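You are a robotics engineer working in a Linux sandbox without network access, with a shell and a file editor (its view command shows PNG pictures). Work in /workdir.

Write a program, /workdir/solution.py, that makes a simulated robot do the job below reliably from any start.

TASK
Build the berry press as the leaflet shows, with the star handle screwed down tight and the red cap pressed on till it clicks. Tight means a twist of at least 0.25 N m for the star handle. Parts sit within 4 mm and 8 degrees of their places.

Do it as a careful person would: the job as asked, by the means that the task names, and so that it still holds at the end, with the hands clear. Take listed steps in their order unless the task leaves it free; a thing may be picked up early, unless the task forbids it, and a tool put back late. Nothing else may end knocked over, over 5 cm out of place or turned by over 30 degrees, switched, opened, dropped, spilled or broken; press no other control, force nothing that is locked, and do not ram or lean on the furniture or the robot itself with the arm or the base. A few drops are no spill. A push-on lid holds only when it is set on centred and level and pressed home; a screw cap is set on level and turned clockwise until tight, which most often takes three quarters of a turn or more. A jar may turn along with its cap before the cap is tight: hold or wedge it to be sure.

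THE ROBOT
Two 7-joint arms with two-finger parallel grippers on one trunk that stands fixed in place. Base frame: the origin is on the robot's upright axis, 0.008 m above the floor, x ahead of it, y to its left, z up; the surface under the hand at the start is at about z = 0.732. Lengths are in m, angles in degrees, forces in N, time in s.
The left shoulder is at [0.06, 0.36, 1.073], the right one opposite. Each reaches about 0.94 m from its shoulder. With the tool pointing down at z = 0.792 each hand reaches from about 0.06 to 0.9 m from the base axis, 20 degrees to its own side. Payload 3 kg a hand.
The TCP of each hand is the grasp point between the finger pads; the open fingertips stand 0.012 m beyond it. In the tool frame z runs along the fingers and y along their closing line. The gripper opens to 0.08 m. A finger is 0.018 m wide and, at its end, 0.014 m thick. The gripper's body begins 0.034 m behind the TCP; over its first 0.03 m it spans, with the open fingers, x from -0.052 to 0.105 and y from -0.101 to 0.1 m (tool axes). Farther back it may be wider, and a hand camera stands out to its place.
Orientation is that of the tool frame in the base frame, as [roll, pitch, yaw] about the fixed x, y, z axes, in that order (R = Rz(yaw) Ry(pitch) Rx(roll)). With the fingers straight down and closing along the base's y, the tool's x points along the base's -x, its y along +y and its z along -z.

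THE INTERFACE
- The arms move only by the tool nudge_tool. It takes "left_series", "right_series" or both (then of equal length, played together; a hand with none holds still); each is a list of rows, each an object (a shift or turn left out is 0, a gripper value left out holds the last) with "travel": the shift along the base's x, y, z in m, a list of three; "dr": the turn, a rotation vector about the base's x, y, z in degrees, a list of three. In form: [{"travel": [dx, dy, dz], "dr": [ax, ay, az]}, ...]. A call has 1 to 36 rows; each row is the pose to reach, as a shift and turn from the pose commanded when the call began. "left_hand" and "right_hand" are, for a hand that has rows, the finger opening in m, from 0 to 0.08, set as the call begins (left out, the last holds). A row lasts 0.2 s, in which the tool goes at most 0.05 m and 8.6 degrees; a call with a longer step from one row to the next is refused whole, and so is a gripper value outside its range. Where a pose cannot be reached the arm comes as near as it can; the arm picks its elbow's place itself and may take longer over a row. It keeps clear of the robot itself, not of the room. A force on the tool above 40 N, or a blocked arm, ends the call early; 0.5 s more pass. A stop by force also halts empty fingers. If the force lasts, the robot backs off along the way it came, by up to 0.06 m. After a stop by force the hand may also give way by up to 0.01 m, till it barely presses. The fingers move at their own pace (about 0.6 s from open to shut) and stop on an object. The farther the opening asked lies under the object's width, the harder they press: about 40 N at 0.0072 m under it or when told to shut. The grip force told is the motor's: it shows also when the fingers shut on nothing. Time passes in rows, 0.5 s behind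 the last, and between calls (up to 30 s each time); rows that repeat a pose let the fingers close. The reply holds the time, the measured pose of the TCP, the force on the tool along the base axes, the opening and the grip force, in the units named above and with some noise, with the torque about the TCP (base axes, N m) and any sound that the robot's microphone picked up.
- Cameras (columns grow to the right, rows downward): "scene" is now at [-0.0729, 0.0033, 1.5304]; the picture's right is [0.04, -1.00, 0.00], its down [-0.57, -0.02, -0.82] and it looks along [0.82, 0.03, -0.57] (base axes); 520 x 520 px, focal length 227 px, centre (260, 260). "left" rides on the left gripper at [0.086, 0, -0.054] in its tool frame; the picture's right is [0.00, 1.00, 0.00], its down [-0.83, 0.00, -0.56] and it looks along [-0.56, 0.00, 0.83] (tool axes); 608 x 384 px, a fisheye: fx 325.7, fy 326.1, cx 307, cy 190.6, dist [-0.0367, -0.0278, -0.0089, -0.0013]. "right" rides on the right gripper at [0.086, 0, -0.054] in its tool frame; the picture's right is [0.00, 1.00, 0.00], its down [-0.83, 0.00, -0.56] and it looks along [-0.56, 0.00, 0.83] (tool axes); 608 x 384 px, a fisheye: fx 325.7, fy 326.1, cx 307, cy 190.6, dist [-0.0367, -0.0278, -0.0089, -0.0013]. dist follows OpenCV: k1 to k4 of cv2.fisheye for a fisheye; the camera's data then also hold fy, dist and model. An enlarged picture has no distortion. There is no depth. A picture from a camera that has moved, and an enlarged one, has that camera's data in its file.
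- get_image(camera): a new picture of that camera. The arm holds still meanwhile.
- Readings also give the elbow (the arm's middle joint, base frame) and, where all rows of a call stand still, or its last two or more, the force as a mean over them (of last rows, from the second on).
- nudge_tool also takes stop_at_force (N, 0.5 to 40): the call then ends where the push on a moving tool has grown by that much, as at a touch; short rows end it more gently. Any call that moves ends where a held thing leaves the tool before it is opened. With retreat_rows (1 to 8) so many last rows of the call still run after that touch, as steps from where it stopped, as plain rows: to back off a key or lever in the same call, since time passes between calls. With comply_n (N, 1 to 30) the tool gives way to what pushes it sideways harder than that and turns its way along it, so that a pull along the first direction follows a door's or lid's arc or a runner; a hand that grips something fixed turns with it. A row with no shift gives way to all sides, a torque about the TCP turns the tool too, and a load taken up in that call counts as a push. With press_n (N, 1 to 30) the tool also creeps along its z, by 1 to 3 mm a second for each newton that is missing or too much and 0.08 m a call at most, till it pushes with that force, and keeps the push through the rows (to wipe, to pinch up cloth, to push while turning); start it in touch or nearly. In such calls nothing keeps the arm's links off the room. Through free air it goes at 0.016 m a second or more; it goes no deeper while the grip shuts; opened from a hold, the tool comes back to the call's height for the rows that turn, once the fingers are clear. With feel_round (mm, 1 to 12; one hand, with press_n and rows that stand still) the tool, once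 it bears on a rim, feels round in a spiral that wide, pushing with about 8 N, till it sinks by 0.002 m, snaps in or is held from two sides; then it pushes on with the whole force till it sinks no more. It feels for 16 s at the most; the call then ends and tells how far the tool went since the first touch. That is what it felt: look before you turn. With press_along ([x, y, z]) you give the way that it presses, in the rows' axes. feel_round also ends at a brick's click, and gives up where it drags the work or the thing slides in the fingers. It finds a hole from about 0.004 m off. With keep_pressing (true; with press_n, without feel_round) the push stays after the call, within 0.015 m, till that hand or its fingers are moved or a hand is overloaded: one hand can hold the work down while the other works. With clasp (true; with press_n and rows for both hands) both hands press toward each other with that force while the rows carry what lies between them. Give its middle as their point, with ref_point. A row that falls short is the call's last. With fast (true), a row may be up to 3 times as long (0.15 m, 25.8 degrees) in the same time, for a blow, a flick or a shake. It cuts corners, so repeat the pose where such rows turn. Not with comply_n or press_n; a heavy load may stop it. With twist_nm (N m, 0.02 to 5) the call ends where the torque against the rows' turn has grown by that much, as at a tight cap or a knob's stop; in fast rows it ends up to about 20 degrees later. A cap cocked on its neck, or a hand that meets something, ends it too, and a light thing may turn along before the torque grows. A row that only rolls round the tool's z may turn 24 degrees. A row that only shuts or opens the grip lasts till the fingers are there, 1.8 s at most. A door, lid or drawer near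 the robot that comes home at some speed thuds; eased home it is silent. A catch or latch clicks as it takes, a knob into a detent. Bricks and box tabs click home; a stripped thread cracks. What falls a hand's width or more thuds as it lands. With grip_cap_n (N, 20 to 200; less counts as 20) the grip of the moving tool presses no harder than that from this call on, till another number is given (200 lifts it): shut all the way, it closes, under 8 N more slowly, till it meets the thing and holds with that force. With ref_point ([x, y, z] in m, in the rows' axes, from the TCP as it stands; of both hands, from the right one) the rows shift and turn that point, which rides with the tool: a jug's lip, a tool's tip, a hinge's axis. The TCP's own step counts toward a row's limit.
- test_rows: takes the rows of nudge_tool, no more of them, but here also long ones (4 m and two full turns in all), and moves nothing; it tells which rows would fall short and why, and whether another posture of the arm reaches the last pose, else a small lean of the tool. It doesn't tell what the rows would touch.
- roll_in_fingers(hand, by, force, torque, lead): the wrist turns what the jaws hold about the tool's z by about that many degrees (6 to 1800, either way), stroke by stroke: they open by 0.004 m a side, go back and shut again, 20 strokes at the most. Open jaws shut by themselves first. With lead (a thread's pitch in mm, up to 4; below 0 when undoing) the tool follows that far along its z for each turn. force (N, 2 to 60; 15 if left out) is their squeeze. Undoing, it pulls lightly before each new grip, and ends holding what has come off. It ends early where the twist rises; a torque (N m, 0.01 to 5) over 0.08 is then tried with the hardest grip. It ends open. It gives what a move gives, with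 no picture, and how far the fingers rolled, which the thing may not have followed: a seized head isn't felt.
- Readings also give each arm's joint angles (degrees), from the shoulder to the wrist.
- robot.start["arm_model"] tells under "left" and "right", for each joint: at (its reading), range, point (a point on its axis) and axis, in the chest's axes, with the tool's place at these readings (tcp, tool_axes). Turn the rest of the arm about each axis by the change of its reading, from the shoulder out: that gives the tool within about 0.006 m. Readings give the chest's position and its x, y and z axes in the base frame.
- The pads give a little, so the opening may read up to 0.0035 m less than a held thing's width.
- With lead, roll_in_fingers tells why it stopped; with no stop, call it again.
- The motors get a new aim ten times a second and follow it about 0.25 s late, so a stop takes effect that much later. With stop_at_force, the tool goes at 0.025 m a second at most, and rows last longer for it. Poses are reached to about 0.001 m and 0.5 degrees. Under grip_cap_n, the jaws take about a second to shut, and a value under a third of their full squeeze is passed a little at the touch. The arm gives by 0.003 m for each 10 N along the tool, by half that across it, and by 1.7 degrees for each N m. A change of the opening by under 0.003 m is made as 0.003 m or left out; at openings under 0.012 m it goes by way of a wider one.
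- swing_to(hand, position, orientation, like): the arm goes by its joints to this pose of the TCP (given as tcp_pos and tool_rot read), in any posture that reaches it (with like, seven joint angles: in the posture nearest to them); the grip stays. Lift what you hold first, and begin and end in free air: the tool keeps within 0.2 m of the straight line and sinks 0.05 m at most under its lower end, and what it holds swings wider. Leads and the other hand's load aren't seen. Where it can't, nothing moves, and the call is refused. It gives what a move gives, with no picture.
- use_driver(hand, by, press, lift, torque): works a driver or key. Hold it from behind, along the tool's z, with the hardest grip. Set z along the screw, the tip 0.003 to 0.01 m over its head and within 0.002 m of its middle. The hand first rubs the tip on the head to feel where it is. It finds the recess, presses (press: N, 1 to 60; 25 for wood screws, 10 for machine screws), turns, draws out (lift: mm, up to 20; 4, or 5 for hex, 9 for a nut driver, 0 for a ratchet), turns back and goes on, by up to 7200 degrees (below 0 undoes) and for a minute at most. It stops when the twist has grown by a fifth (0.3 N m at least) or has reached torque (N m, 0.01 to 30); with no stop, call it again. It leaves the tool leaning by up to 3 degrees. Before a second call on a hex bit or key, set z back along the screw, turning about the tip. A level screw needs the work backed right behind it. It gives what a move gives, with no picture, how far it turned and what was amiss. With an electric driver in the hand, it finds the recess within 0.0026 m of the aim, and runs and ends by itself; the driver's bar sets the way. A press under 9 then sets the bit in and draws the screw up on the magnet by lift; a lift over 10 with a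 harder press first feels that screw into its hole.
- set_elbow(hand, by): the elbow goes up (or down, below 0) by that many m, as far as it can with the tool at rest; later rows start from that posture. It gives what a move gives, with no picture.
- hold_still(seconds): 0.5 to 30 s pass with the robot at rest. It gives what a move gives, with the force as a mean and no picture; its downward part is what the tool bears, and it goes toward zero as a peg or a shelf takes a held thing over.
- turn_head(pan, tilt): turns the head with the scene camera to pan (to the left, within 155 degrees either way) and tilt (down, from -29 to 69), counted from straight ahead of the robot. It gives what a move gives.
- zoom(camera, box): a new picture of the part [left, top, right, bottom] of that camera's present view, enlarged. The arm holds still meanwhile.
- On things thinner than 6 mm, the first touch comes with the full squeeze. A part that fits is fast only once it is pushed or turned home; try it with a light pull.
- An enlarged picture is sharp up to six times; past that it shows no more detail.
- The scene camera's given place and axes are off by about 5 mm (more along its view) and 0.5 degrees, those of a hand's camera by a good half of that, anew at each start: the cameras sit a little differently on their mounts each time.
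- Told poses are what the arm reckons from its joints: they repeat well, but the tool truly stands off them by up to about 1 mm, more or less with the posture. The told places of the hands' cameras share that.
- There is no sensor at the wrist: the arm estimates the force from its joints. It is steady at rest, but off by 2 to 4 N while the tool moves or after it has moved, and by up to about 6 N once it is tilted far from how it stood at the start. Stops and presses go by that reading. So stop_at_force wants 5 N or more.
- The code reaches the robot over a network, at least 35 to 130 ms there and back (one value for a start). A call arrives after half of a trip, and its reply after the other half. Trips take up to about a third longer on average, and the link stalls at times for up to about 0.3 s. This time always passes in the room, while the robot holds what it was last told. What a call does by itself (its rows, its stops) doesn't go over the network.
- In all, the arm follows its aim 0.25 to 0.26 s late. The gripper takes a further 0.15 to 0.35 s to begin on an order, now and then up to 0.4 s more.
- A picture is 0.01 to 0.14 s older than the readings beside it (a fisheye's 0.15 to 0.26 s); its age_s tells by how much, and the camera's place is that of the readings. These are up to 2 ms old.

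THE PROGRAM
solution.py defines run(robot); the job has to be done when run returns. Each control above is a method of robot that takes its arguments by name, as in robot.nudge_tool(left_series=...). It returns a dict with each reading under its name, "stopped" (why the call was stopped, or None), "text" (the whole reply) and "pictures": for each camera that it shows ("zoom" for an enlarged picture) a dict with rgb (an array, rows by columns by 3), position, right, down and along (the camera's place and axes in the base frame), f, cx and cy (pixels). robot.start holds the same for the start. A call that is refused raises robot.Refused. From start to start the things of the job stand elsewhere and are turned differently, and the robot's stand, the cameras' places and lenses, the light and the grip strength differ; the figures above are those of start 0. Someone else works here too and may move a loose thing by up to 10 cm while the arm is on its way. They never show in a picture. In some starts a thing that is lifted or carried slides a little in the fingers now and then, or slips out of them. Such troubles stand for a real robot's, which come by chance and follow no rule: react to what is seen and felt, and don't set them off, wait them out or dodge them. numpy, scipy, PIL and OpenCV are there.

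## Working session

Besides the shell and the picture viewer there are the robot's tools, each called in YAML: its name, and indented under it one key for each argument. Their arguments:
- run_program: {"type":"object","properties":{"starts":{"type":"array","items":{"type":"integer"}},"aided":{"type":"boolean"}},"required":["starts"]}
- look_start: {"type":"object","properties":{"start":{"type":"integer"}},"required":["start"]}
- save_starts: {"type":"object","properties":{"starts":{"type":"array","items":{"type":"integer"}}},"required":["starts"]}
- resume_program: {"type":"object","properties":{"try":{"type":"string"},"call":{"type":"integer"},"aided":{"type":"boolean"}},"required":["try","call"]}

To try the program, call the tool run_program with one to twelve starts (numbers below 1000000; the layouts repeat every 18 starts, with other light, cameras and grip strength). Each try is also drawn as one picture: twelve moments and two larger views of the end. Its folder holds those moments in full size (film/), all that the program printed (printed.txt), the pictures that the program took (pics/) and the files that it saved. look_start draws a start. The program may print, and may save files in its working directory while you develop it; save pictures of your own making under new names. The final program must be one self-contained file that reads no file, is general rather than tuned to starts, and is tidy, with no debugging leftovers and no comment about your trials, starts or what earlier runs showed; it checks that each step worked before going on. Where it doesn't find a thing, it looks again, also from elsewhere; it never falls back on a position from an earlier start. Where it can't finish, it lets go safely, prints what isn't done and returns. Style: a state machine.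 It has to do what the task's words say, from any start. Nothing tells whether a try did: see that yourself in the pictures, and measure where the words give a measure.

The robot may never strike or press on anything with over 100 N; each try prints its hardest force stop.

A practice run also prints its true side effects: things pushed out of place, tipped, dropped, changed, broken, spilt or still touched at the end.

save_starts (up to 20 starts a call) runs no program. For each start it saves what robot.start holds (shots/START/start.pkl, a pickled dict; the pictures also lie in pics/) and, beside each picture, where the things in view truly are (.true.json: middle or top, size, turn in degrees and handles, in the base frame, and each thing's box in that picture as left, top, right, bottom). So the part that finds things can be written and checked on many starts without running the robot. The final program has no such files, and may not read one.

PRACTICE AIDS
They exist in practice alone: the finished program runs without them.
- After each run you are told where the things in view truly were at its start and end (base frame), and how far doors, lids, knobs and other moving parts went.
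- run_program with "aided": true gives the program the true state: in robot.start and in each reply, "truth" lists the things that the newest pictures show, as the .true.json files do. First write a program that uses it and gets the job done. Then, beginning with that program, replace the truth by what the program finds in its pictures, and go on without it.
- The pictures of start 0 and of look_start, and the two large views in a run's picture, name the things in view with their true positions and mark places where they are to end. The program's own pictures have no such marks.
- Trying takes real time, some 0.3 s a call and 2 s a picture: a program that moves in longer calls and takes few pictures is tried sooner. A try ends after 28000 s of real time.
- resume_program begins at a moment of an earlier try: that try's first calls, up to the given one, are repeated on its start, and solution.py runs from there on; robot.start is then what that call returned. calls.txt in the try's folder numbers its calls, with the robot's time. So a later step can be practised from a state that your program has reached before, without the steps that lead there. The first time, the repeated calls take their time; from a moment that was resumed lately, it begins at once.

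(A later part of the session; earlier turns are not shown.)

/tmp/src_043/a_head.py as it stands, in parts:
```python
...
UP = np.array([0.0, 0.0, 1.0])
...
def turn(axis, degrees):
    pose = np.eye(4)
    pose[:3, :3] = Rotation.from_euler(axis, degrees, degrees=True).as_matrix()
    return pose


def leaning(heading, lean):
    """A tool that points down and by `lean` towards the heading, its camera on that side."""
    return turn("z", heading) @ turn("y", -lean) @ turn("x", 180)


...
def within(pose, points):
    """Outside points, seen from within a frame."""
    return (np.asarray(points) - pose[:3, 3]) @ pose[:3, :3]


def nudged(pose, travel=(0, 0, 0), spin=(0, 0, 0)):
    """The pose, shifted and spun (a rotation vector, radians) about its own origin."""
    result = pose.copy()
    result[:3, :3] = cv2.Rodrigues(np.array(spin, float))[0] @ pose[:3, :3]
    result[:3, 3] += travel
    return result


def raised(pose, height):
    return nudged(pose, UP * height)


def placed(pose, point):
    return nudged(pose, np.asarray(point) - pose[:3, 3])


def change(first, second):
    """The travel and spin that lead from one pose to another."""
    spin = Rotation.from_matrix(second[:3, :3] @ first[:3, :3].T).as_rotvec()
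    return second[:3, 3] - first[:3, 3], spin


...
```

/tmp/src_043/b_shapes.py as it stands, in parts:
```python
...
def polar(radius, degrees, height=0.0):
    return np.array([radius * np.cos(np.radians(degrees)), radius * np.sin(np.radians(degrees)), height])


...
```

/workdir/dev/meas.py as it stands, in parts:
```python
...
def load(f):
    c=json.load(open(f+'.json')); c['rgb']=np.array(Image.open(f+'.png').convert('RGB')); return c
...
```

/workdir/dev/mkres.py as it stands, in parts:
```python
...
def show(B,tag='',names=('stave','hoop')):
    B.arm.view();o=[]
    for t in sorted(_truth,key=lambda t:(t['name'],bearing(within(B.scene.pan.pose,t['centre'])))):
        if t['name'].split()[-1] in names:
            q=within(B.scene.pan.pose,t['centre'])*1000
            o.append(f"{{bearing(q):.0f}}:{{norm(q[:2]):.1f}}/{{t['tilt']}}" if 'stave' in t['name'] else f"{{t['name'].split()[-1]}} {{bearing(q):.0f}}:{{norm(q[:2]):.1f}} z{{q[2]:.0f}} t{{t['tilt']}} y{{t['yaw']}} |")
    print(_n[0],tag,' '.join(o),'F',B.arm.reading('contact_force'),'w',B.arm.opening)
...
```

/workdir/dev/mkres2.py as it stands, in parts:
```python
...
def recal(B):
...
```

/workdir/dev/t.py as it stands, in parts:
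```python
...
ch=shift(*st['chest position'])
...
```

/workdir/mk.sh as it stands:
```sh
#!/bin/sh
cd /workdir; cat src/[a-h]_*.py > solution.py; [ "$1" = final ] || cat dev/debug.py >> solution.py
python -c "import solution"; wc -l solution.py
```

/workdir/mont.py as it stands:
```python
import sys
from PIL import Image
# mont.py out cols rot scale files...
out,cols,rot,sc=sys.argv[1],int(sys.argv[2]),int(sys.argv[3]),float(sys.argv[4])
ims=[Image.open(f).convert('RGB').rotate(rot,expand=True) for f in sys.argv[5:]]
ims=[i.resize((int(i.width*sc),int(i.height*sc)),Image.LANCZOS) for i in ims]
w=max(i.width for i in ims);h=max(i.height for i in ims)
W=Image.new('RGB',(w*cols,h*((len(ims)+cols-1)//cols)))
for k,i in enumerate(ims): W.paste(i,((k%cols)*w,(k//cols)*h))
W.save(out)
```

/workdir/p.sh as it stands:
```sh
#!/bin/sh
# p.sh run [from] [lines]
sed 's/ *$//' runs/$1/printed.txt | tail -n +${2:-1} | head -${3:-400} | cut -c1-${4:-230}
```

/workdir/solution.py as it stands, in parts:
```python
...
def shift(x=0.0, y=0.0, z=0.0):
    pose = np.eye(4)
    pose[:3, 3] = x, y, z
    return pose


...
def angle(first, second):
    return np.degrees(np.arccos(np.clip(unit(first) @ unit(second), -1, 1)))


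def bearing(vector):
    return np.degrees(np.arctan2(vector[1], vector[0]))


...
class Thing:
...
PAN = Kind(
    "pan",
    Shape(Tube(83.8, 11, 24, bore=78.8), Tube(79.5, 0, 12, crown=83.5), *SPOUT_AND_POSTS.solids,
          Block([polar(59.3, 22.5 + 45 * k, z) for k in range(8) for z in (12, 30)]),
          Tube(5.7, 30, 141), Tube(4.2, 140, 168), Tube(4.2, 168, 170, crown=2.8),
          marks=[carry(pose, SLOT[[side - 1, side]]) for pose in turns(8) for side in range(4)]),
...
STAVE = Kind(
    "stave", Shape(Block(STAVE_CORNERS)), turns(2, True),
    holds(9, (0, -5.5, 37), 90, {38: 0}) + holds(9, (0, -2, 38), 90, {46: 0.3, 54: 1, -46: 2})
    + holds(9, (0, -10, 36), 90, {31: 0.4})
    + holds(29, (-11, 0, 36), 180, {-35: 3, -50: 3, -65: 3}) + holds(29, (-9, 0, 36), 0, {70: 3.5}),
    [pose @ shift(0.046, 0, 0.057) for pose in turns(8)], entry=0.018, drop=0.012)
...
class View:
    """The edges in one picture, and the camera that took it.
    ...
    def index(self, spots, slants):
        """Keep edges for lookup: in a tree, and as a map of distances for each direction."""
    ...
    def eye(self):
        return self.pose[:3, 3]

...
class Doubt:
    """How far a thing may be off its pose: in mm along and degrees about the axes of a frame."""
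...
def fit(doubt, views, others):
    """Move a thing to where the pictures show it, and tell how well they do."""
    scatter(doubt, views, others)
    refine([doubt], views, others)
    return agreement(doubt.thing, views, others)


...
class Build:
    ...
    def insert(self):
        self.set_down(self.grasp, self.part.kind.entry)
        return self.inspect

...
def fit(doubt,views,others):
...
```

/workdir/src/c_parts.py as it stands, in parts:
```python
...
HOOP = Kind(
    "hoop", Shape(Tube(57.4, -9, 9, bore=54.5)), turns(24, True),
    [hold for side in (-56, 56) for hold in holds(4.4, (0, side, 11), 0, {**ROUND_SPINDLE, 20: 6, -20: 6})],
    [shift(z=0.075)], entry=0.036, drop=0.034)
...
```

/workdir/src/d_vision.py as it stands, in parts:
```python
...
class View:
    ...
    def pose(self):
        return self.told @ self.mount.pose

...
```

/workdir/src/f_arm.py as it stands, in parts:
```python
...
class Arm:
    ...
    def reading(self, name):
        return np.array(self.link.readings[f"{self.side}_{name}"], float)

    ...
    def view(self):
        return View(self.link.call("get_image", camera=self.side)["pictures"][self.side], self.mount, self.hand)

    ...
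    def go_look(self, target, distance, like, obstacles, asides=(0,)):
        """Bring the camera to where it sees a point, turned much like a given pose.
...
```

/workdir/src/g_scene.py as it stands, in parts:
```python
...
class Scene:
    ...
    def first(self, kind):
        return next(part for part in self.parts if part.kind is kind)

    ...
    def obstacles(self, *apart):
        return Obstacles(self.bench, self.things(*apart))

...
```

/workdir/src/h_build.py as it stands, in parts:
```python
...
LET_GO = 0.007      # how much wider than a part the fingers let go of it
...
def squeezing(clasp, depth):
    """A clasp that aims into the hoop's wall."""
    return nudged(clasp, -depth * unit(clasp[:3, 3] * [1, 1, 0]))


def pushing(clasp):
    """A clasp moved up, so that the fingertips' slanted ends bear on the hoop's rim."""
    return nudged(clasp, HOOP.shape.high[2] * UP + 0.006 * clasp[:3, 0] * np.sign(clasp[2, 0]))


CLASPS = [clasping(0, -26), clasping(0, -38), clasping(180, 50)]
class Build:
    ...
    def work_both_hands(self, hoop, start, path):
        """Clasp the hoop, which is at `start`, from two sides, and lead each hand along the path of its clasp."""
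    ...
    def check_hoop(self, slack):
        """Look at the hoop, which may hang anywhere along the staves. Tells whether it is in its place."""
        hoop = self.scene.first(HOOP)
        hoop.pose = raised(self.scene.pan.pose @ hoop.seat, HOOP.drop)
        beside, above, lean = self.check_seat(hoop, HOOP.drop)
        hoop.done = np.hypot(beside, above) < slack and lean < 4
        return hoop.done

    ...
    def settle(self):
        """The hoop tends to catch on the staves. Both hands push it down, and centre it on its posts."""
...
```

```bash
cd /workdir && cat > /tmp/s.py <<'E'
BOARD_AT=(0.679,-0.031,-93)
def rel(x,start,poses):
    return {x.side+'_series':[{'travel':change(start,p)[0].tolist(),'dr':np.degrees(change(start,p)[1]).tolist()} for p in poses]}
def go(B):
    B.arm=B.arms[1]
    recal(B)
    S=B.scene;h=B.part=S.first(HOOP);h.done=False
    B.arm.go_look(S.pan.place+.08*UP,.2,leaning(90,50),S.obstacles())
    B.check_hoop(.002)
    show(B,'before')
    c=B.link.call
    def c2(control,**a):
        if 'left_series' in a and 'right_series' in a:
            print('rot',[x.reading('tool_rot') for x in B.arms])
            P={x:[x.pose]+[nudged(x.pose,r['travel'],np.radians(r['dr'])) for r in a[x.side+'_series']] for x in B.arms}
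            for i,j in (0,11),(11,15),(15,18),(18,22),(22,27),(27,33):
                r=c(control,**{k:v for x in B.arms for k,v in rel(x,P[x][i],P[x][i+1:j+1]).items()})
                print('BOTH',j,r['stopped'],*[f"{x.side} F{x.reading('contact_force')} at {within(S.pan.pose,x.pose[:3,3])*1000}" for x in B.arms])
                B.arms[0].view()
                show(B,'  ')
            return r
        return c(control,**a)
    B.link.call=c2
    n=[0];ch=B.check_hoop
    def ch2(s):
        n[0]+=1
        return ch(s) or n[0]==2
    B.check_hoop=ch2
    CLASPS[:]=CLASPS[2:]
    try: B.settle()
    except Trouble as e: print(e)
    show(B,'after')
E
python dev/mkres2.py 298 /tmp/s.py && python -c "import solution"; python - <<'E'
import json,numpy as np
for f in '332_right','335_right','350_right':
    j=json.load(open(f'/workdir/runs/047_start409/pics/{f}.json'));print({k:j[k] for k in ('position','along','right')})
E
```

```text
{'position': [0.6622, -0.1933, 0.9289], 'along': [-0.2266, 0.8369, -0.4983], 'right': [-0.9651, -0.2616, -0.0005]}
{'position': [0.7841, -0.159, 0.9279], 'along': [-0.2286, 0.8367, -0.4979], 'right': [-0.965, -0.2622, 0.0022]}
{'position': [0.6612, -0.1938, 0.9279], 'along': [-0.2247, 0.8385, -0.4963], 'right': [-0.9656, -0.2602, -0.0023]}
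```

View /workdir/runs/047_start409/film/08_1133s.png

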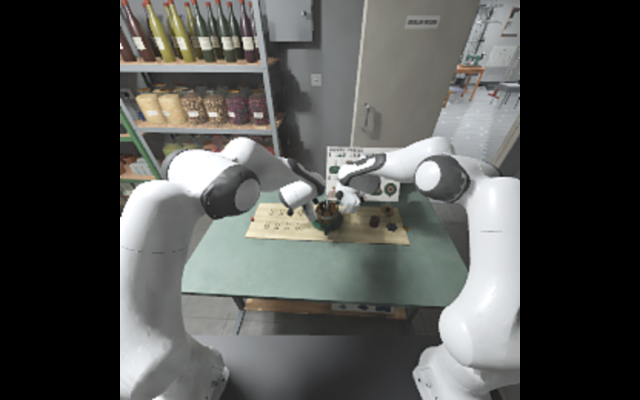

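```bash
cd /workdir && sed -i '/CLASPS\[:\]/d' /tmp/s.py && python dev/mkres2.py 298 /tmp/s.py
```

```text
(no output)
```

resume_program:
  try: "047_start409"
  call: 298
  aided: true

```text
start 409: the program ran to its end; ended at 649 s after 127 calls; force stops 0; side effects: none; picture: runs/050_start409/film.png
truly, at the start (base frame, m): berry press pan middle [0.672, -0.031, 0.832], turned -93.0 degrees; oak stave middle [0.737, 0.111, 0.792], turned -93.0 degrees; oak stave middle [0.74, 0.163, 0.792], turned -93.0 degrees; oak stave middle [0.743, 0.215, 0.792], turned -93.0 degrees; oak stave middle [0.745, 0.266, 0.792], turned -93.0 degrees; oak stave middle [0.637, 0.116, 0.792], turned -93.0 degrees; oak stave middle [0.64, 0.168, 0.792], turned -93.0 degrees; oak stave middle [0.643, 0.22, 0.792], turned -93.0 degrees; oak stave middle [0.646, 0.272, 0.792], turned -93.0 degrees; basket hoop middle [0.763, -0.23, 0.756], turned -2.0 degrees; pressing plate middle [0.751, -0.36, 0.768], turned -1.0 degrees; spacer block middle [0.655, -0.271, 0.769], turned -153.0 degrees; thrust washer middle [0.626, -0.423, 0.75], turned -78.0 degrees; star handle middle [0.624, -0.351, 0.759], turned 133.0 degrees; spindle cap middle [0.684, 0.354, 0.757], turned 93.0 degrees; press parts board middle [0.679, -0.031, 0.75], turned -93.0 degrees
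truly, at the end (base frame, m): berry press pan middle [0.672, -0.031, 0.832], turned -93.0 degrees; oak stave middle [0.714, -0.066, 0.804], turned -48.0 degrees; oak stave middle [0.686, 0.015, 0.804], turned -93.0 degrees; oak stave middle [0.65, -0.062, 0.804], turned -139.0 degrees; oak stave middle [0.719, -0.001, 0.804], turned -138.0 degrees; oak stave middle [0.681, -0.077, 0.804], turned 87.0 degrees; oak stave middle [0.638, -0.029, 0.804], turned -3.0 degrees; oak stave middle [0.653, 0.003, 0.804], turned -48.0 degrees; oak stave middle [0.729, -0.033, 0.805], turned -3.0 degrees; basket hoop middle [0.684, -0.03, 0.824], turned -1.0 degrees; pressing plate middle [0.751, -0.36, 0.768], turned -1.0 degrees; spacer block middle [0.656, -0.271, 0.769], turned -153.0 degrees; thrust washer middle [0.626, -0.424, 0.75], turned -78.0 degrees; star handle middle [0.624, -0.351, 0.759], turned 133.0 degrees; spindle cap middle [0.684, 0.354, 0.757], turned 93.0 degrees; press parts board middle [0.679, -0.031, 0.75], turned -93.0 degrees
```

```bash
cd /workdir && ./p.sh 050_start409 9 80 250 | grep -v 'fit pan'
```

```text
cal 0.7927349156944404
      #354 fit hoop v2 q0.88 moved [-3.3  0.3  5.1] [ 6.  -3.6  0. ] tilt 7/6 err [-0.3  1.1 -1.3]
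      misfit [ 3.3 15.3  7. ] hoop d3@280 z92 t6 | -0 -1 -3 -3 -1 -2 -3 -0
355 before hoop -72:3.1 z92 t6 y-2.0 | -135:44.8/2 -90:44.1/3 -45:45.9/0 -0:45.9/0 44:45.9/1 91:44.0/3 135:44.1/3 179:45.3/1 F [ 0.5 -2.3 -0.5] w 0.08
562.7 # 355 SETTLE hoop r [ 21  24  -5 116  73  53  51] w 0.08 cpu 10
rot [array([174.4,  20.8, 102.7]), array([-174.1,   30.8,  -72.3])]
BOTH 11 None left F[-2.2  1.2  0.3] at [-52.9 -22.7 113.5] right F[ 1.8 -2.4 -0.3] at [ 56.7  13.8 104. ]
365    hoop -35:4.8 z87 t9 y-3.0 | -179:43.3/3 -135:44.8/2 -90:44.1/3 -45:45.9/0 -0:45.9/0 44:45.9/0 90:44.1/3 135:44.1/3 F [ 1.8 -2.4 -0.3] w 0.0559
BOTH 15 None left F[-3.1  1.7  5.5] at [-54.2 -20.5 106.5] right F[ 1.5 -2.2  1.8] at [56.6 16.2 98.6]
368    hoop -35:4.8 z84 t12 y-3.0 | -179:43.3/4 -135:44.8/2 -90:44.1/3 -45:45.9/0 -0:45.9/0 44:45.9/0 90:44.1/3 135:42.7/4 F [ 1.5 -2.2  1.8] w 0.0563
BOTH 18 None left F[-2.7  5.1  7. ] at [-56.3 -18.8  99.4] right F[ 2.8 -3.   4.5] at [56.3 17.9 95.3]
371    hoop -32:3.4 z80 t6 y-3.0 | -179:43.3/3 -135:44.8/2 -90:45.1/3 -45:45.9/0 -0:45.9/0 44:45.9/0 90:45.1/1 134:44.8/2 F [ 2.8 -3.   4.5] w 0.0563
BOTH 22 None left F[-5.4  7.  11.5] at [-57.1 -17.4  94.4] right F[ 1.9 -4.2 10.4] at [55.8 19.3 94.3]
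374    hoop -17:3.0 z77 t2 y-2.0 | -179:45.3/1 -134:45.4/1 -90:45.1/3 -45:45.9/0 -0:46.9/0 44:45.9/0 90:44.1/2 135:45.5/1 F [ 1.9 -4.2 10.4] w 0.0561
BOTH 27 None left F[-1.1  1.2 -0.8] at [-58.2 -19.3  95.4] right F[ 0.5 -2.6 -1.6] at [58.5 19.6 96.5]
377    hoop -17:3.0 z77 t2 y-2.0 | -179:45.3/1 -134:45.4/1 -90:45.1/2 -45:45.9/0 -0:46.9/0 44:45.9/0 90:44.1/2 134:44.8/1 F [ 0.5 -2.6 -1.6] w 0.0559
BOTH 33 None left F[-1.5  1.2 -0.3] at [-62.1 -19.7 103.5] right F[ 0.6 -1.1 -1.4] at [ 62.   20.5 103.9]
380    hoop -17:3.0 z77 t2 y-2.0 | -179:45.3/1 -134:45.4/1 -90:45.1/2 -45:45.9/0 -0:46.9/0 44:45.9/0 90:44.1/2 134:44.8/1 F [ 0.6 -1.1 -1.4] w 0.0559
      #390 fit hoop v2 q0.91 moved [-0.9 -2.6 -8.4] [ 2.4 -1.   0. ] tilt 3/2 err [ 0.1 -0.   0. ]
      misfit [2.8 1.8 2.6] hoop d3@340 z77 t2 | 0 -0 -2 -1 -1 -1 -2 -0
rot [array([178.2,  24. , 104.2]), array([-178.3,   28.3,  -74.2])]
BOTH 11 None left F[-5.1  8.9  0.2] at [-57.1 -20.   84.6] right F[ 4.1 -9.1 -3.4] at [63.4 19.5 83.7]
399    hoop 3:3.6 z78 t2 y-2.0 | -179:44.5/2 -135:44.9/2 -90:45.0/2 -45:45.7/0 -0:46.7/0 44:45.8/0 90:45.1/2 134:45.0/1 F [ 4.1 -9.1 -3.4] w 0.0567
BOTH 15 None left F[-6.   8.8  0.2] at [-58.  -19.4  83.8] right F[ 4.7 -8.9 -2.5] at [62.4 19.7 85.5]
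402    hoop 4:2.6 z78 t2 y-2.0 | -179:45.5/1 -134:45.6/1 -90:45.0/2 -45:45.7/0 -0:46.7/0 44:45.8/0 90:45.1/2 135:45.6/0 F [ 4.7 -8.9 -2.5] w 0.0567
BOTH 18 None left F[-6.   8.9  0.1] at [-58.7 -18.9  83.9] right F[ 4.3 -9.3 -1.3] at [61.4 20.2 86. ]
405    hoop 36:1.9 z78 t2 y-2.0 | -179:46.5/0 -135:46.3/0 -90:45.0/2 -45:45.7/0 -0:46.7/0 44:45.8/0 89:44.2/2 134:46.4/0 F [ 4.3 -9.3 -1.3] w 0.0569
BOTH 22 None left F[-4.8  7.6  0.6] at [-59.8 -19.   83.4] right F[ 4.2 -8.9 -0.6] at [60.8 20.3 85.5]
408    hoop 63:1.2 z78 t2 y-2.0 | -179:46.5/0 -135:46.3/0 -90:46.0/1 -45:45.7/0 -0:46.7/0 44:45.8/0 90:44.1/3 134:46.4/0 F [ 4.2 -8.9 -0.6] w 0.0569
BOTH 27 None left F[-4.5  7.7  2.4] at [-59.8 -18.8  81.2] right F[ 3.  -9.3  1.4] at [60.3 20.9 83.2]
411    hoop 63:1.2 z77 t2 y-2.0 | -179:46.5/0 -135:46.3/0 -90:46.0/1 -45:45.7/0 -0:46.7/0 44:45.8/0 90:46.1/1 134:46.4/0 F [ 3.  -9.3  1.4] w 0.0567
BOTH 33 None left F[-0.7  0.3  0.2] at [-64.7 -21.5  81.4] right F[ 0.7 -1.7 -0.8] at [64.9 21.4 81.9]
414    hoop -178:1.4 z77 t2 y-1.0 | -179:46.5/0 -135:46.3/0 -90:46.0/0 -45:45.7/0 -1:45.7/0 44:45.8/1 91:45.0/3 134:46.4/0 F [ 0.7 -1.7 -0.8] w 0.0559
      #424 fit hoop v2 q0.82 moved [ 0.1  1.  -7.9] [-0.5 -2.  -0. ] tilt 2/2 err [ 0.2 -0.4  0.5]
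      misfit [1.  2.3 2. ] hoop d2@182 z77 t2 | -0 -1 -3 0 0 0 0 -0
425 after hoop -174:1.4 z77 t2 y-1.0 | -179:46.4/0 -135:46.3/0 -90:46.1/0 -45:45.8/0 -1:45.7/0 44:45.8/1 91:45.0/3 134:46.3/0 F [ 0.7 -1.3 -0.1] w 0.08
```

```bash
cd /workdir && cat > /tmp/s.py <<'E'
BOARD_AT=(0.679,-0.031,-93)
def go(B):
    B.arm=B.arms[1]
    recal(B)
    S=B.scene;h=B.part=S.first(HOOP);h.done=False
    B.arm.go_look(S.pan.place+.08*UP,.2,leaning(105,26)@turn('z',180),S.obstacles())
    B.check_hoop(.002)
    show(B,'before')
    try: B.settle()
    except Trouble as e: print(e)
    show(B,'after')
E
python dev/mkres2.py 298 /tmp/s.py
```

```text
(no output)
```

resume_program:
  try: "047_start409"
  call: 298
  aided: true

```text
start 409: the program ran to its end; ended at 636 s after 92 calls; force stops 0; side effects: none; picture: runs/051_start409/film.png
truly, at the start (base frame, m): berry press pan middle [0.672, -0.031, 0.832], turned -93.0 degrees; oak stave middle [0.737, 0.111, 0.792], turned -93.0 degrees; oak stave middle [0.74, 0.163, 0.792], turned -93.0 degrees; oak stave middle [0.743, 0.215, 0.792], turned -93.0 degrees; oak stave middle [0.745, 0.266, 0.792], turned -93.0 degrees; oak stave middle [0.637, 0.116, 0.792], turned -93.0 degrees; oak stave middle [0.64, 0.168, 0.792], turned -93.0 degrees; oak stave middle [0.643, 0.22, 0.792], turned -93.0 degrees; oak stave middle [0.646, 0.272, 0.792], turned -93.0 degrees; basket hoop middle [0.763, -0.23, 0.756], turned -2.0 degrees; pressing plate middle [0.751, -0.36, 0.768], turned -1.0 degrees; spacer block middle [0.655, -0.271, 0.769], turned -153.0 degrees; thrust washer middle [0.626, -0.423, 0.75], turned -78.0 degrees; star handle middle [0.624, -0.351, 0.759], turned 133.0 degrees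; spindle cap middle [0.684, 0.354, 0.757], turned 93.0 degrees; press parts board middle [0.679, -0.031, 0.75], turned -93.0 degrees
truly, at the end (base frame, m): berry press pan middle [0.672, -0.031, 0.832], turned -93.0 degrees; oak stave middle [0.714, -0.066, 0.804], turned -48.0 degrees; oak stave middle [0.687, 0.014, 0.804], turned -93.0 degrees; oak stave middle [0.65, -0.062, 0.804], turned -139.0 degrees; oak stave middle [0.718, -0.001, 0.804], turned -139.0 degrees; oak stave middle [0.681, -0.077, 0.804], turned 87.0 degrees; oak stave middle [0.639, -0.029, 0.805], turned -3.0 degrees; oak stave middle [0.653, 0.003, 0.804], turned -48.0 degrees; oak stave middle [0.73, -0.034, 0.804], turned -3.0 degrees; basket hoop middle [0.684, -0.032, 0.824], turned -2.0 degrees; pressing plate middle [0.751, -0.36, 0.768], turned -1.0 degrees; spacer block middle [0.656, -0.271, 0.769], turned -153.0 degrees; thrust washer middle [0.626, -0.424, 0.75], turned -78.0 degrees; star handle middle [0.624, -0.351, 0.759], turned 133.0 degrees; spindle cap middle [0.684, 0.354, 0.757], turned 93.0 degrees; press parts board middle [0.679, -0.031, 0.75], turned -93.0 degrees
```

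```bash
cd /workdir && ./p.sh 051_start409 9 80 250
```

```text
cal 0.78543154444432
      #354 fit pan v2 q0.80 moved [ 0.1  0.2 -0.1] [ 0.  0. -0.] tilt 0/0 err [0.4 0.4 0.2]
      #354 fit hoop v2 q0.91 moved [-3.2 -0.3  6.5] [ 4.8 -2.8  0. ] tilt 6/6 err [ 0.1  0.4 -0.1]
      misfit [ 3.2 16.7  5.6] hoop d3@280 z92 t6 | -0 -1 -3 -3 -1 -2 -3 -0
355 before hoop -75:3.4 z92 t6 y-2.0 | -135:45.0/2 -90:44.4/3 -45:46.1/0 -1:45.8/0 44:45.6/1 91:43.7/3 135:43.9/3 180:45.4/1 F [ 0.  -1.1 -0.5] w 0.08
562.6 # 355 SETTLE hoop r [  27   49  -14   70   40   67 -106] w 0.08 cpu 10
      #372 fit pan v2 q0.73 moved [-0.2 -0.  -0.1] [ 0.   0.  -0.1] tilt 0/0 err [0.2 0.3 0. ]
      #372 fit pan v2 q0.61 moved [-0.3 -0.3 -0.1] [0.  0.  4.6] tilt 0/0 err [0.7 3.2 0. ]
      #372 fit pan v2 q0.73 moved [-0.2 -0.1 -0.1] [ 0.   0.  -0.2] tilt 0/0 err [0.2 0.3 0. ]
      #372 fit pan v2 q0.59 moved [-0.3 -0.2 -0.2] [ 0.  0. -5.] tilt 0/0 err [ 0.3 -3.  -0. ]
      #372 fit hoop v2 q0.90 moved [-1.2 -2.  -8.7] [ 1.8 -0.4 -0. ] tilt 2/2 err [-0.  -0.3 -0.5]
      misfit [2.3 1.5 1.8] hoop d2@327 z77 t2 | -0 -0 -3 -3 -1 -1 -3 -0
      #389 fit pan v2 q0.74 moved [0. 0. 0.] [-0.   0.  -0.1] tilt 0/0 err [0.2 0.4 0. ]
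      #389 fit pan v2 q0.63 moved [ 0.1 -0.  -0. ] [ 0.  -0.   5.2] tilt 0/0 err [ 0.8  3.3 -0. ]
      #389 fit pan v2 q0.74 moved [0.  0.1 0. ] [-0.  0.  0.] tilt 0/0 err [0.2 0.4 0. ]
      #389 fit pan v2 q0.58 moved [ 0.  0. -0.] [-0.   0.  -4.1] tilt 0/0 err [ 0.4 -2.9 -0. ]
      #389 fit hoop v2 q0.87 moved [-0.  -0.8 -8.3] [ 1.7 -0.4 -0. ] tilt 2/2 err [ 0.2 -0.1 -0.1]
      misfit [0.8 1.9 1.7] hoop d0@6 z77 t2 | -0 -0 0 -0 -0 0 -2 -0
390 after hoop -11:0.7 z77 t2 y-2.0 | -134:46.4/0 -90:45.2/2 -45:45.9/0 -1:45.8/0 44:45.8/0 90:45.9/0 135:45.4/0 180:45.4/0 F [ 1.9 -1.5 -0.6] w 0.08
```

```bash
cd /workdir && ./mk.sh final && export OMP_NUM_THREADS=1 OPENBLAS_NUM_THREADS=1 && cat > dev/hp.py <<'E'
import sys,json,glob
sys.path.insert(0,'/workdir')
from solution import *
from PIL import Image
run=sys.argv[1];x,y,z,yaw=map(float,sys.argv[2:6])
M={c:Thing(None,np.eye(4)) for c in('left','right')}
def V(f):
    j=json.load(open(f[:-3]+'json'));j['rgb']=np.array(Image.open(f).convert('RGB'));return View(j,M[f.split('_')[-1][:-4]])
F={int(f.split('/')[-1].split('_')[0]):f for f in glob.glob(f'/workdir/runs/{run}/pics/*t.png')}
pan=Thing(PAN.shape,shift(x,y,z)@turn('z',yaw)@shift(0,.012,-.085))
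N=sorted(F)
for n in map(int,sys.argv[6:]):
    vs=[V(F[n]),V(F[N[N.index(n)+1]])]
    st=[Thing(STAVE.shape,pan.pose@s) for s in STAVE.seats]
    q=fit(Doubt(pan,4,(.01,.01,1)),vs,st)
    st=[Thing(STAVE.shape,pan.pose@s) for s in STAVE.seats]
    h=Thing(HOOP.shape,pan.pose@shift(z=.08));q2=fit(Doubt(h,(2,2,10),(5,5,2)),vs,st+[pan])
    o=inv(pan.pose)@h.pose
    print(n,f'q {q:.2f} {q2:.2f} beside {norm(o[:2,3])*1e3:.1f}@{bearing(o[:3,3]):.0f} above {o[2,3]*1e3-75:.1f} tilt {angle(o[:3,2],UP):.1f}@{bearing(o[:3,2]):.0f}')
E
python dev/hp.py 047_start409 0.672 -0.031 0.832 -93 312 332 350 368 386 611 952 970 1141; ls runs/047_start404/pics | grep 't.png' | tr '\n' ' ' | sed 's/\.png//g; s/_left/l/g; s/_right/r/g'
```

```text
1775 solution.py
312 q 0.80 0.84 beside 2.6@-19 above -1.9 tilt 4.6@167
332 q 0.68 0.88 beside 3.0@-24 above -1.9 tilt 3.3@155
350 q 0.66 0.89 beside 3.3@-26 above -1.3 tilt 2.5@149
368 q 0.67 0.91 beside 3.2@-23 above -1.1 tilt 2.7@141
386 q 0.70 0.91 beside 3.3@-27 above -1.2 tilt 2.5@152
611 q 0.68 0.90 beside 3.3@-22 above -0.9 tilt 2.4@149
952 q 0.71 0.90 beside 2.8@-19 above -0.7 tilt 1.6@150
970 q 0.70 0.88 beside 2.1@-38 above 0.4 tilt 1.2@102
1141 q 0.70 0.81 beside 2.3@-49 above -0.3 tilt 0.9@165
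000l 000r 018l 021l 026l 030l 037r 040r 045r 049r 068l 079l 083l 087l 090l 096l 100l 108l 111l 115l 118l 124l 127l 135l 138l 142l 145l 151l 156l 164l 167l 172l 175l 181l 186l 193l 196l 200l 203l 209l 212l 219l 223l 227l 230l 236l 239l 247l 251l 255l 258l 263l 268l 293l 297l 302l 306l 311l 315l 320l 324l 329l 333l 340r 344r 349r 353r 358r 362r 367r 371r 378l 381l 386l 389l 396l 399l 417l 421l 426l 430l 435l 439l 443l 448l 452l 456l 462r 466r 471r 475r 479r 483r 488r 492r 510l 514l 519l 523l 528l 532l 536l 540l 545l 549l 554r 558r 563r 567r 571r 575r 580r 584r 602l 606l 609l 612l 617l 621l 628l 631l 637r 640r 645r 648r 655r 658r 673r 676r 691r 694r 697r 700r 705r 708r 716r 719r 722r 725r 730r 733r 741r 744r 748r 751r 756r 759r 766r 769r 772r 775r 780r 783r 790r 793r 811r 814r 819l 822l 827l 830l 837l 840l 855l 858l 861l 864l 
```

```bash
cd /workdir && export OMP_NUM_THREADS=1 OPENBLAS_NUM_THREADS=1 && python dev/hp.py 047_start404 0.665 -0.039 0.839 -95 655 673 691 716 861; for r in runs/04[3-6]_start*; do echo $r $(grep -A400 -m1 'INSPECT hoop' $r/printed.txt | awk '/APPROACH pressing/{exit} /misfit/' | sed -E 's/.*hoop (d[0-9]+@[0-9]+ z[0-9]+ t[0-9]+).*/\1 >/') '||' $(grep misfit $r/printed.txt | tail -1 | sed -E 's/.*hoop (d[0-9]+@[0-9]+ z[0-9]+ t[0-9]+).*/\1/' | cut -c1-30); done
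```

```text
655 q 0.75 0.84 beside 2.4@-113 above 0.7 tilt 3.3@17
673 q 0.73 0.77 beside 2.7@-113 above -0.0 tilt 2.7@48
691 q 0.73 0.79 beside 2.4@-103 above -0.0 tilt 2.8@49
716 q 0.73 0.76 beside 2.6@-121 above 0.8 tilt 1.3@85
861 q 0.59 0.78 beside 2.7@-114 above -0.6 tilt 1.7@97
runs/043_start205 || misfit [0.2 0.4 0.3] | -
runs/043_start210 || misfit [0.6 0.4 0.6] | -
runs/043_start22 ||
runs/043_start226 || misfit [0.3 0.3 0.7] | -
runs/043_start29 d7@160 z98 t6 > d3@175 z75 t0 > d2@134 z76 t1 > || d1@95 z76 t1
runs/043_start46 ||
runs/044_start205 ||
runs/045_start11 d5@278 z102 t3 > d3@250 z83 t11 > d1@169 z75 t0 > || d1@119 z75 t0
runs/045_start15 d5@307 z104 t3 > d3@270 z78 t3 > d1@315 z76 t0 > || d1@315 z76 t0
runs/045_start16 d7@178 z96 t5 > d3@116 z77 t2 > d0@359 z76 t2 > || d1@65 z76 t2
runs/045_start17 d2@183 z76 t4 > d2@183 z76 t3 > || d2@183 z76 t3
runs/045_start22 d5@256 z86 t12 > d5@160 z79 t6 > d3@157 z75 t0 > || d2@182 z75 t0
runs/045_start28 d6@233 z103 t4 > d3@200 z77 t3 > d1@246 z75 t1 > || d0@174 z75 t1
runs/045_start47 d4@160 z102 t3 > d3@84 z75 t1 > d4@84 z75 t1 > d0@40 z75 t0 > || d0@40 z75 t0
runs/045_start7 d3@14 z99 t3 > d4@279 z82 t9 > d1@274 z76 t0 > || d0@125 z75 t0
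runs/046_start28 d5@252 z103 t3 > d3@177 z78 t5 > d3@200 z76 t1 > d0@174 z76 t1 > || d0@174 z75 t1
runs/046_start300 d4@233 z102 t3 > d2@330 z84 t11 > d4@212 z75 t0 > d2@237 z75 t0 > || d2@237 z75 t0
runs/046_start301 d4@16 z86 t12 > d2@327 z76 t2 > || d1@294 z76 t1
runs/046_start302 d5@264 z102 t3 > d2@279 z78 t4 > d1@284 z76 t1 > || d0@14 z75 t0
runs/046_start303 d5@270 z104 t3 > d5@338 z88 t18 > d0@0 z75 t0 > || d0@0 z75 t0
runs/046_start304 d5@156 z89 t10 > d2@58 z75 t1 > d2@39 z76 t1 > || d2@39 z75 t1
runs/046_start305 d5@58 z101 t2 > d3@98 z77 t3 > d0@59 z75 t0 > || d0@59 z75 t0
runs/046_start306 d5@255 z91 t15 > d1@225 z76 t0 > || d1@225 z75 t0
runs/046_start307 d6@220 z92 t8 > d5@150 z84 t12 > d2@151 z80 t7 > d2@134 z77 t2 > || d2@134 z77 t2
runs/046_start64 d5@142 z81 t6 > d2@140 z76 t1 > || d2@91 z76 t0
```

```bash
cd /workdir && ls runs/051_start409/pics | grep png | head -5; python mont.py a.png 2 180 1.5 runs/047_start409/pics/335_right.png $(ls runs/051_start409/pics/*right.png | head -1) runs/047_start409/pics/315_right.png runs/047_start409/pics/973_right.png
```

```text
339_right.png
348_left.png
351_left.png
356_left.png
359_left.png
```

View /workdir/a.png

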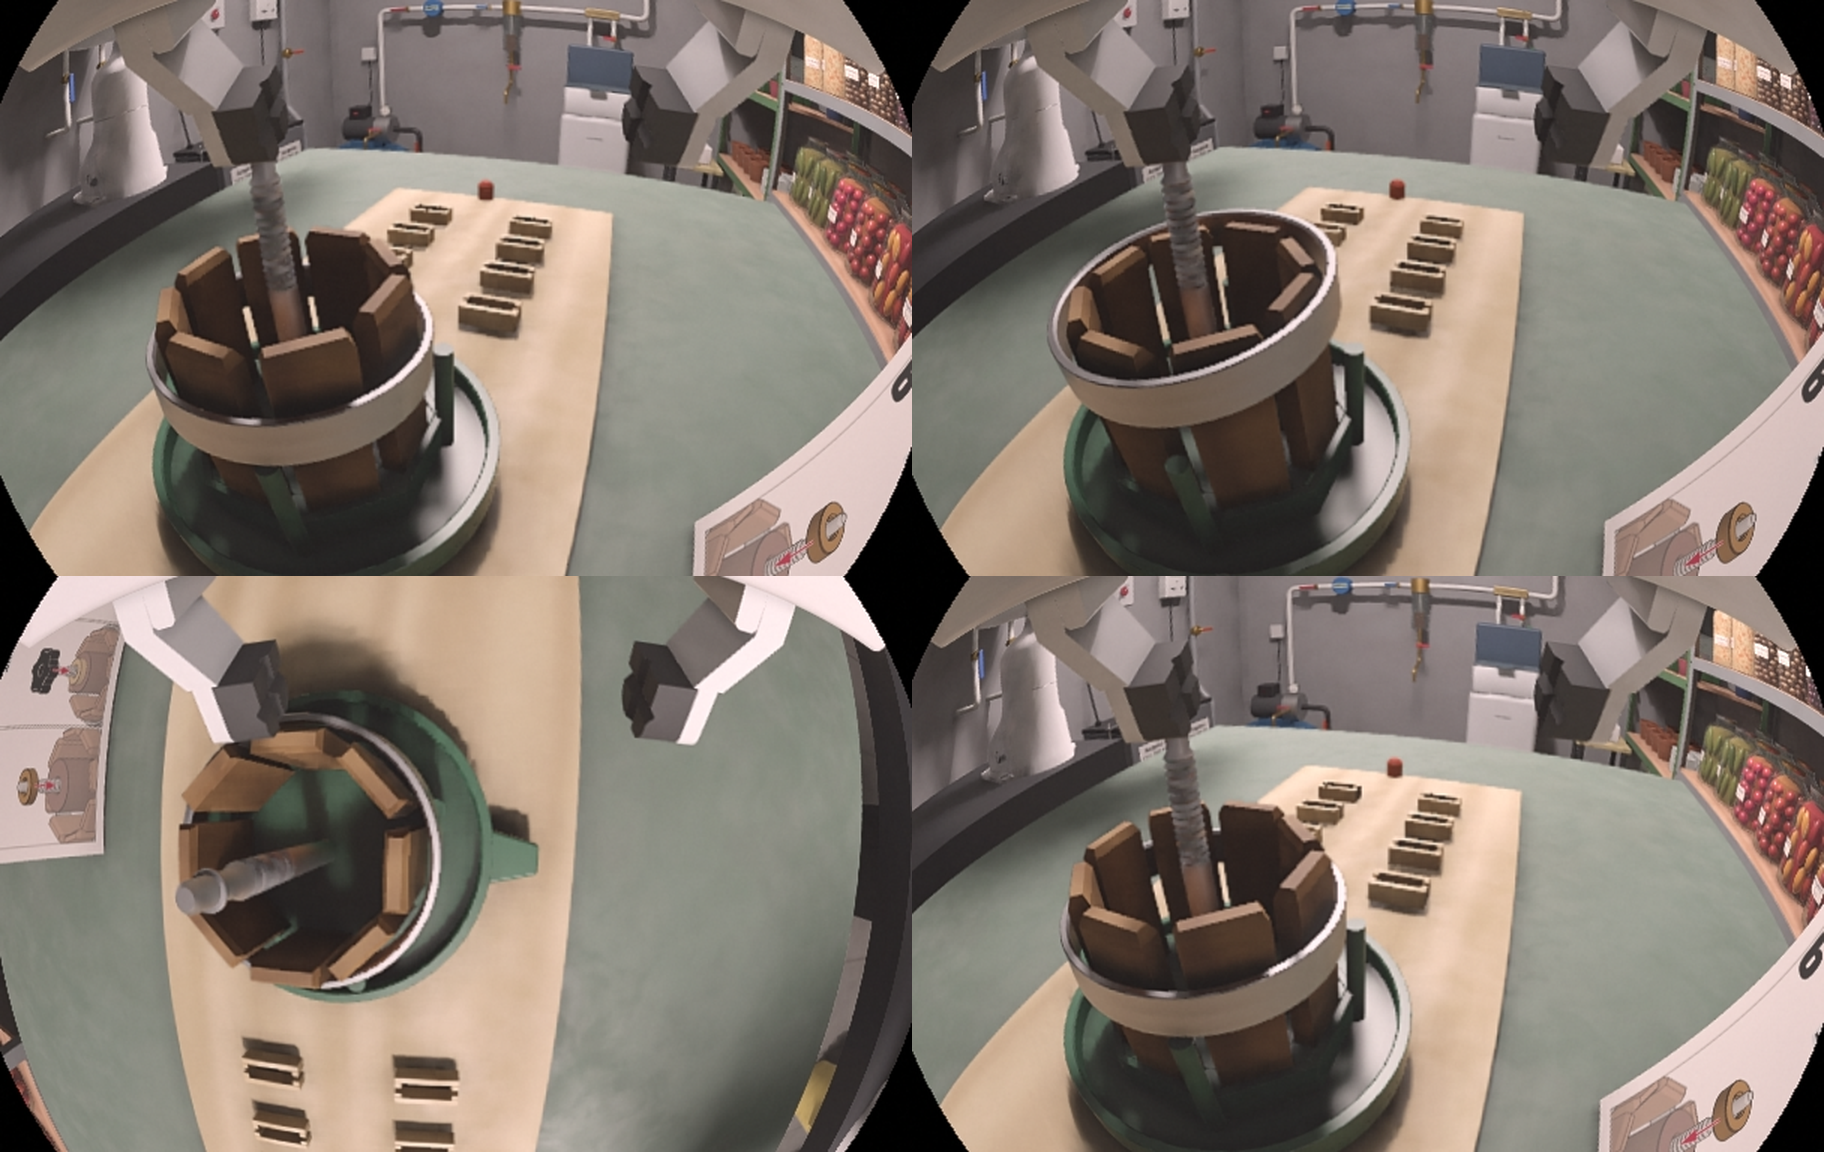

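```bash
cd /workdir && tail -3 runs/051_start409/calls.txt; cat > /tmp/s.py <<'E'
def wedge(B,towards=-22.5):
    S=B.scene;h=S.first(HOOP);seat=S.pan.pose@h.seat
    askew=nudged(placed(seat,h.place),spin=np.cross(UP,h.pose[:3,2])*np.sign(h.pose[2,2]))
    off=seat@shift(*polar(.0055,towards))
    low=raised(off@turn('z',towards+180)@turn('y',6)@turn('z',-towards-180),-.004)
    B.work_both_hands(h,askew,lambda c:[askew@squeezing(c,-LET_GO),*(p@squeezing(c,.007) for p in(askew,raised(off,.002),low,low)),low@squeezing(c,-LET_GO)])
    B.check_hoop(.002)
def go(B):
    S=B.scene;h=B.part=S.first(HOOP);h.done=False
    wedge(B)
    show(B,'wedged')
    try: B.settle()
    except Trouble as e: print(e)
    show(B,'after')
E
python dev/mkres.py 051_start409 390 /tmp/s.py
```

```text
388 633.0 s nudge_tool
389 633.0 s get_image
390 635.7 s get_image
```

resume_program:
  try: "051_start409"
  call: 390
  aided: true

```text
start 409: the program ran to its end; ended at 745 s after 54 calls; force stops 0; side effects: none; picture: runs/052_start409/film.png
truly, at the start (base frame, m): berry press pan middle [0.672, -0.031, 0.832], turned -93.0 degrees; oak stave middle [0.737, 0.111, 0.792], turned -93.0 degrees; oak stave middle [0.74, 0.163, 0.792], turned -93.0 degrees; oak stave middle [0.743, 0.215, 0.792], turned -93.0 degrees; oak stave middle [0.745, 0.266, 0.792], turned -93.0 degrees; oak stave middle [0.637, 0.116, 0.792], turned -93.0 degrees; oak stave middle [0.64, 0.168, 0.792], turned -93.0 degrees; oak stave middle [0.643, 0.22, 0.792], turned -93.0 degrees; oak stave middle [0.646, 0.272, 0.792], turned -93.0 degrees; basket hoop middle [0.763, -0.23, 0.756], turned -2.0 degrees; pressing plate middle [0.751, -0.36, 0.768], turned -1.0 degrees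; spacer block middle [0.655, -0.271, 0.769], turned -153.0 degrees; thrust washer middle [0.626, -0.423, 0.75], turned -78.0 degrees; star handle middle [0.624, -0.351, 0.759], turned 133.0 degrees; spindle cap middle [0.684, 0.354, 0.757], turned 93.0 degrees; press parts board middle [0.679, -0.031, 0.75], turned -93.0 degrees
truly, at the end (base frame, m): berry press pan middle [0.672, -0.031, 0.832], turned -93.0 degrees; oak stave middle [0.715, -0.066, 0.804], turned -48.0 degrees; oak stave middle [0.687, 0.014, 0.805], turned -93.0 degrees; oak stave middle [0.65, -0.062, 0.804], turned -139.0 degrees; oak stave middle [0.719, -0.001, 0.804], turned -138.0 degrees; oak stave middle [0.681, -0.078, 0.804], turned 87.0 degrees; oak stave middle [0.638, -0.029, 0.804], turned -3.0 degrees; oak stave middle [0.654, 0.001, 0.805], turned -48.0 degrees; oak stave middle [0.73, -0.034, 0.804], turned -4.0 degrees; basket hoop middle [0.684, -0.031, 0.823], turned -3.0 degrees; pressing plate middle [0.751, -0.36, 0.768], turned -1.0 degrees; spacer block middle [0.656, -0.271, 0.769], turned -153.0 degrees; thrust washer middle [0.626, -0.424, 0.75], turned -78.0 degrees; star handle middle [0.624, -0.351, 0.759], turned 133.0 degrees; spindle cap middle [0.684, 0.354, 0.757], turned 93.0 degrees; press parts board middle [0.679, -0.031, 0.75], turned -93.0 degrees
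```

```bash
cd /workdir && ./p.sh 052_start409 1 80 250 | grep -v 'fit pan'
```

```text
      #407 fit hoop v2 q0.92 moved [-0.8 -4.2 -8.6] [ 2.1 -1.3  0. ] tilt 2/2 err [ 0.5 -0.4 -0.3]
      misfit [4.2 1.6 2.5] hoop d4@347 z77 t2 | 0 -0 -0 -2 -3 -3 1 -0
408 wedged hoop -16:3.9 z77 t2 y-3.0 | -134:44.3/3 -90:46.3/1 -45:46.0/0 -1:46.8/0 44:45.7/0 88:44.9/0 135:43.9/2 180:43.4/3 F [ 1.  -0.7 -0.9] w 0.08
669.2 # 408 SETTLE hoop r [ 27  54 -15  61  36  73 -99] w 0.08 cpu 4
    697.3 # 418 set_elbow [] [0.7028, -0.1, 0.8786] [1.6, -1.4, -1.8] 0.0559
      #426 fit hoop v2 q0.87 moved [ 0.3 -0.6 -7.9] [ 0.8 -1.3  0. ] tilt 2/2 err [0.6 0.3 0.3]
      misfit [0.7 2.3 1.6] hoop d0@6 z77 t2 | 0 -0 1 0 -2 -3 0 -0
      #443 fit hoop v2 q0.84 moved [ 0.4 -0.3 -9.7] [0.3 0.1 0. ] tilt 0/0 err [ 0.7 -0.6 -0.5]
      misfit [0.5 0.5 0.3] hoop d1@182 z76 t0 | 0 0 0 0 -1 -3 0 -0
444 after hoop -128:0.4 z76 t0 y-3.0 | -134:44.3/3 -90:46.4/0 -45:46.1/0 -1:46.8/0 45:46.3/0 90:45.8/0 134:46.0/0 180:45.4/1 F [ 1.8 -1.9 -0.4] w 0.08
```

```bash
cd /workdir && cat > /tmp/s.py <<'E'
def wedge(B,towards=-22.5):
    S=B.scene;h=S.first(HOOP);seat=S.pan.pose@h.seat
    askew=nudged(placed(seat,h.place),spin=np.cross(UP,h.pose[:3,2])*np.sign(h.pose[2,2]))
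    off=seat@shift(*polar(.0045,towards))
    low=raised(off@turn('z',towards+180)@turn('y',7)@turn('z',-towards-180),-.007)
    B.work_both_hands(h,askew,lambda c:[p@pushing(c) for p in(raised(askew,.012),askew,low,low)]+[raised(low,.02)@squeezing(pushing(c),-LET_GO)])
    B.check_hoop(.002)
def go(B):
    S=B.scene;h=B.part=S.first(HOOP);h.done=False
    wedge(B)
    show(B,'wedged')
    try: B.settle()
    except Trouble as e: print(e)
    show(B,'after')
E
python dev/mkres.py 052_start409 408 /tmp/s.py
```

```text
(no output)
```

resume_program:
  try: "052_start409"
  call: 408
  aided: true

```text
start 409: the program ran to its end; ended at 853 s after 88 calls; force stops 0; side effects: none; picture: runs/053_start409/film.png
truly, at the start (base frame, m): berry press pan middle [0.672, -0.031, 0.832], turned -93.0 degrees; oak stave middle [0.737, 0.111, 0.792], turned -93.0 degrees; oak stave middle [0.74, 0.163, 0.792], turned -93.0 degrees; oak stave middle [0.743, 0.215, 0.792], turned -93.0 degrees; oak stave middle [0.745, 0.266, 0.792], turned -93.0 degrees; oak stave middle [0.637, 0.116, 0.792], turned -93.0 degrees; oak stave middle [0.64, 0.168, 0.792], turned -93.0 degrees; oak stave middle [0.643, 0.22, 0.792], turned -93.0 degrees; oak stave middle [0.646, 0.272, 0.792], turned -93.0 degrees; basket hoop middle [0.763, -0.23, 0.756], turned -2.0 degrees; pressing plate middle [0.751, -0.36, 0.768], turned -1.0 degrees; spacer block middle [0.655, -0.271, 0.769], turned -153.0 degrees; thrust washer middle [0.626, -0.423, 0.75], turned -78.0 degrees; star handle middle [0.624, -0.351, 0.759], turned 133.0 degrees; spindle cap middle [0.684, 0.354, 0.757], turned 93.0 degrees; press parts board middle [0.679, -0.031, 0.75], turned -93.0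 degrees
truly, at the end (base frame, m): berry press pan middle [0.672, -0.031, 0.832], turned -93.0 degrees; oak stave middle [0.715, -0.066, 0.804], turned -48.0 degrees; oak stave middle [0.687, 0.013, 0.805], turned -93.0 degrees; oak stave middle [0.65, -0.062, 0.804], turned -139.0 degrees; oak stave middle [0.717, -0.002, 0.805], turned -138.0 degrees; oak stave middle [0.682, -0.077, 0.804], turned 87.0 degrees; oak stave middle [0.638, -0.029, 0.804], turned -3.0 degrees; oak stave middle [0.654, 0.002, 0.805], turned -48.0 degrees; oak stave middle [0.729, -0.034, 0.805], turned -3.0 degrees; basket hoop middle [0.683, -0.034, 0.821], turned -3.0 degrees; pressing plate middle [0.751, -0.36, 0.768], turned -1.0 degrees; spacer block middle [0.656, -0.271, 0.769], turned -153.0 degrees; thrust washer middle [0.627, -0.424, 0.75], turned -78.0 degrees; star handle middle [0.624, -0.351, 0.759], turned 133.0 degrees; spindle cap middle [0.685, 0.354, 0.757], turned 93.0 degrees; press parts board middle [0.679, -0.031, 0.75], turned -93.0 degrees
```

```bash
cd /workdir && ./p.sh 053_start409 1 80 250 | grep -v 'fit pan'
```

```text
    697.1 # 418 set_elbow [] [0.6997, -0.0961, 0.9095] [1.4, -0.7, -1.0] 0.0559
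      #426 fit hoop v2 q0.86 moved [ -1.3  -2.7 -13.6] [-5.1  2.6 -0. ] tilt 6/6 err [ 0.9 -0.1 -0.4]
      misfit [ 3.  -3.4  5.8] hoop d3@323 z72 t6 | 0 -0 -2 -4 -4 -3 0 -0
427 wedged hoop -37:3.4 z72 t6 y-2.0 | -179:43.5/4 -134:44.3/3 -90:46.2/0 -45:45.9/0 -1:46.7/0 44:45.7/0 90:44.9/2 134:43.4/4 F [ 1.5 -0.4 -0.5] w 0.08
706.5 # 427 SETTLE hoop r [ 28  54 -16  60  36  74 -98] w 0.08 cpu 4
      #444 fit hoop v2 q0.88 moved [ -0.8  -2.7 -11. ] [-2.8  3.4 -0. ] tilt 4/4 err [0.5 0.1 0.2]
      misfit [ 2.8 -0.8  4.4] hoop d3@340 z74 t4 | 0 0 -1 -3 -3 -3 0 -0
      #461 fit hoop v2 q0.89 moved [ -1.5  -2.8 -11.5] [-2.6  1.8  0. ] tilt 3/4 err [ 0.9  0.1 -0.2]
      misfit [ 3.1 -1.3  3.1] hoop d3@323 z74 t4 | -0 0 -2 -4 -3 -2 0 -0
      #478 fit hoop v2 q0.88 moved [ -1.6  -2.8 -11.6] [-2.6  1.7 -0. ] tilt 3/4 err [ 0.8 -0.  -0.4]
      misfit [ 3.2 -1.4  3.1] hoop d3@323 z74 t4 | -0 0 -2 -4 -3 -1 0 -0
      #495 fit hoop v2 q0.89 moved [ -1.3  -2.4 -12.1] [-2.7  1.6 -0. ] tilt 3/4 err [ 0.4  1.2 -0.9]
      misfit [ 2.8 -1.9  3.2] hoop d3@340 z74 t4 | -0 0 -2 -4 -3 -1 0 -0
496 after hoop -23:4.0 z74 t4 y-3.0 | -180:43.5/3 -133:44.7/1 -89:46.8/0 -45:47.0/0 -0:46.7/0 43:46.7/0 88:44.4/2 134:43.0/4 F [ 1.9 -1.4 -0.6] w 0.08
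```

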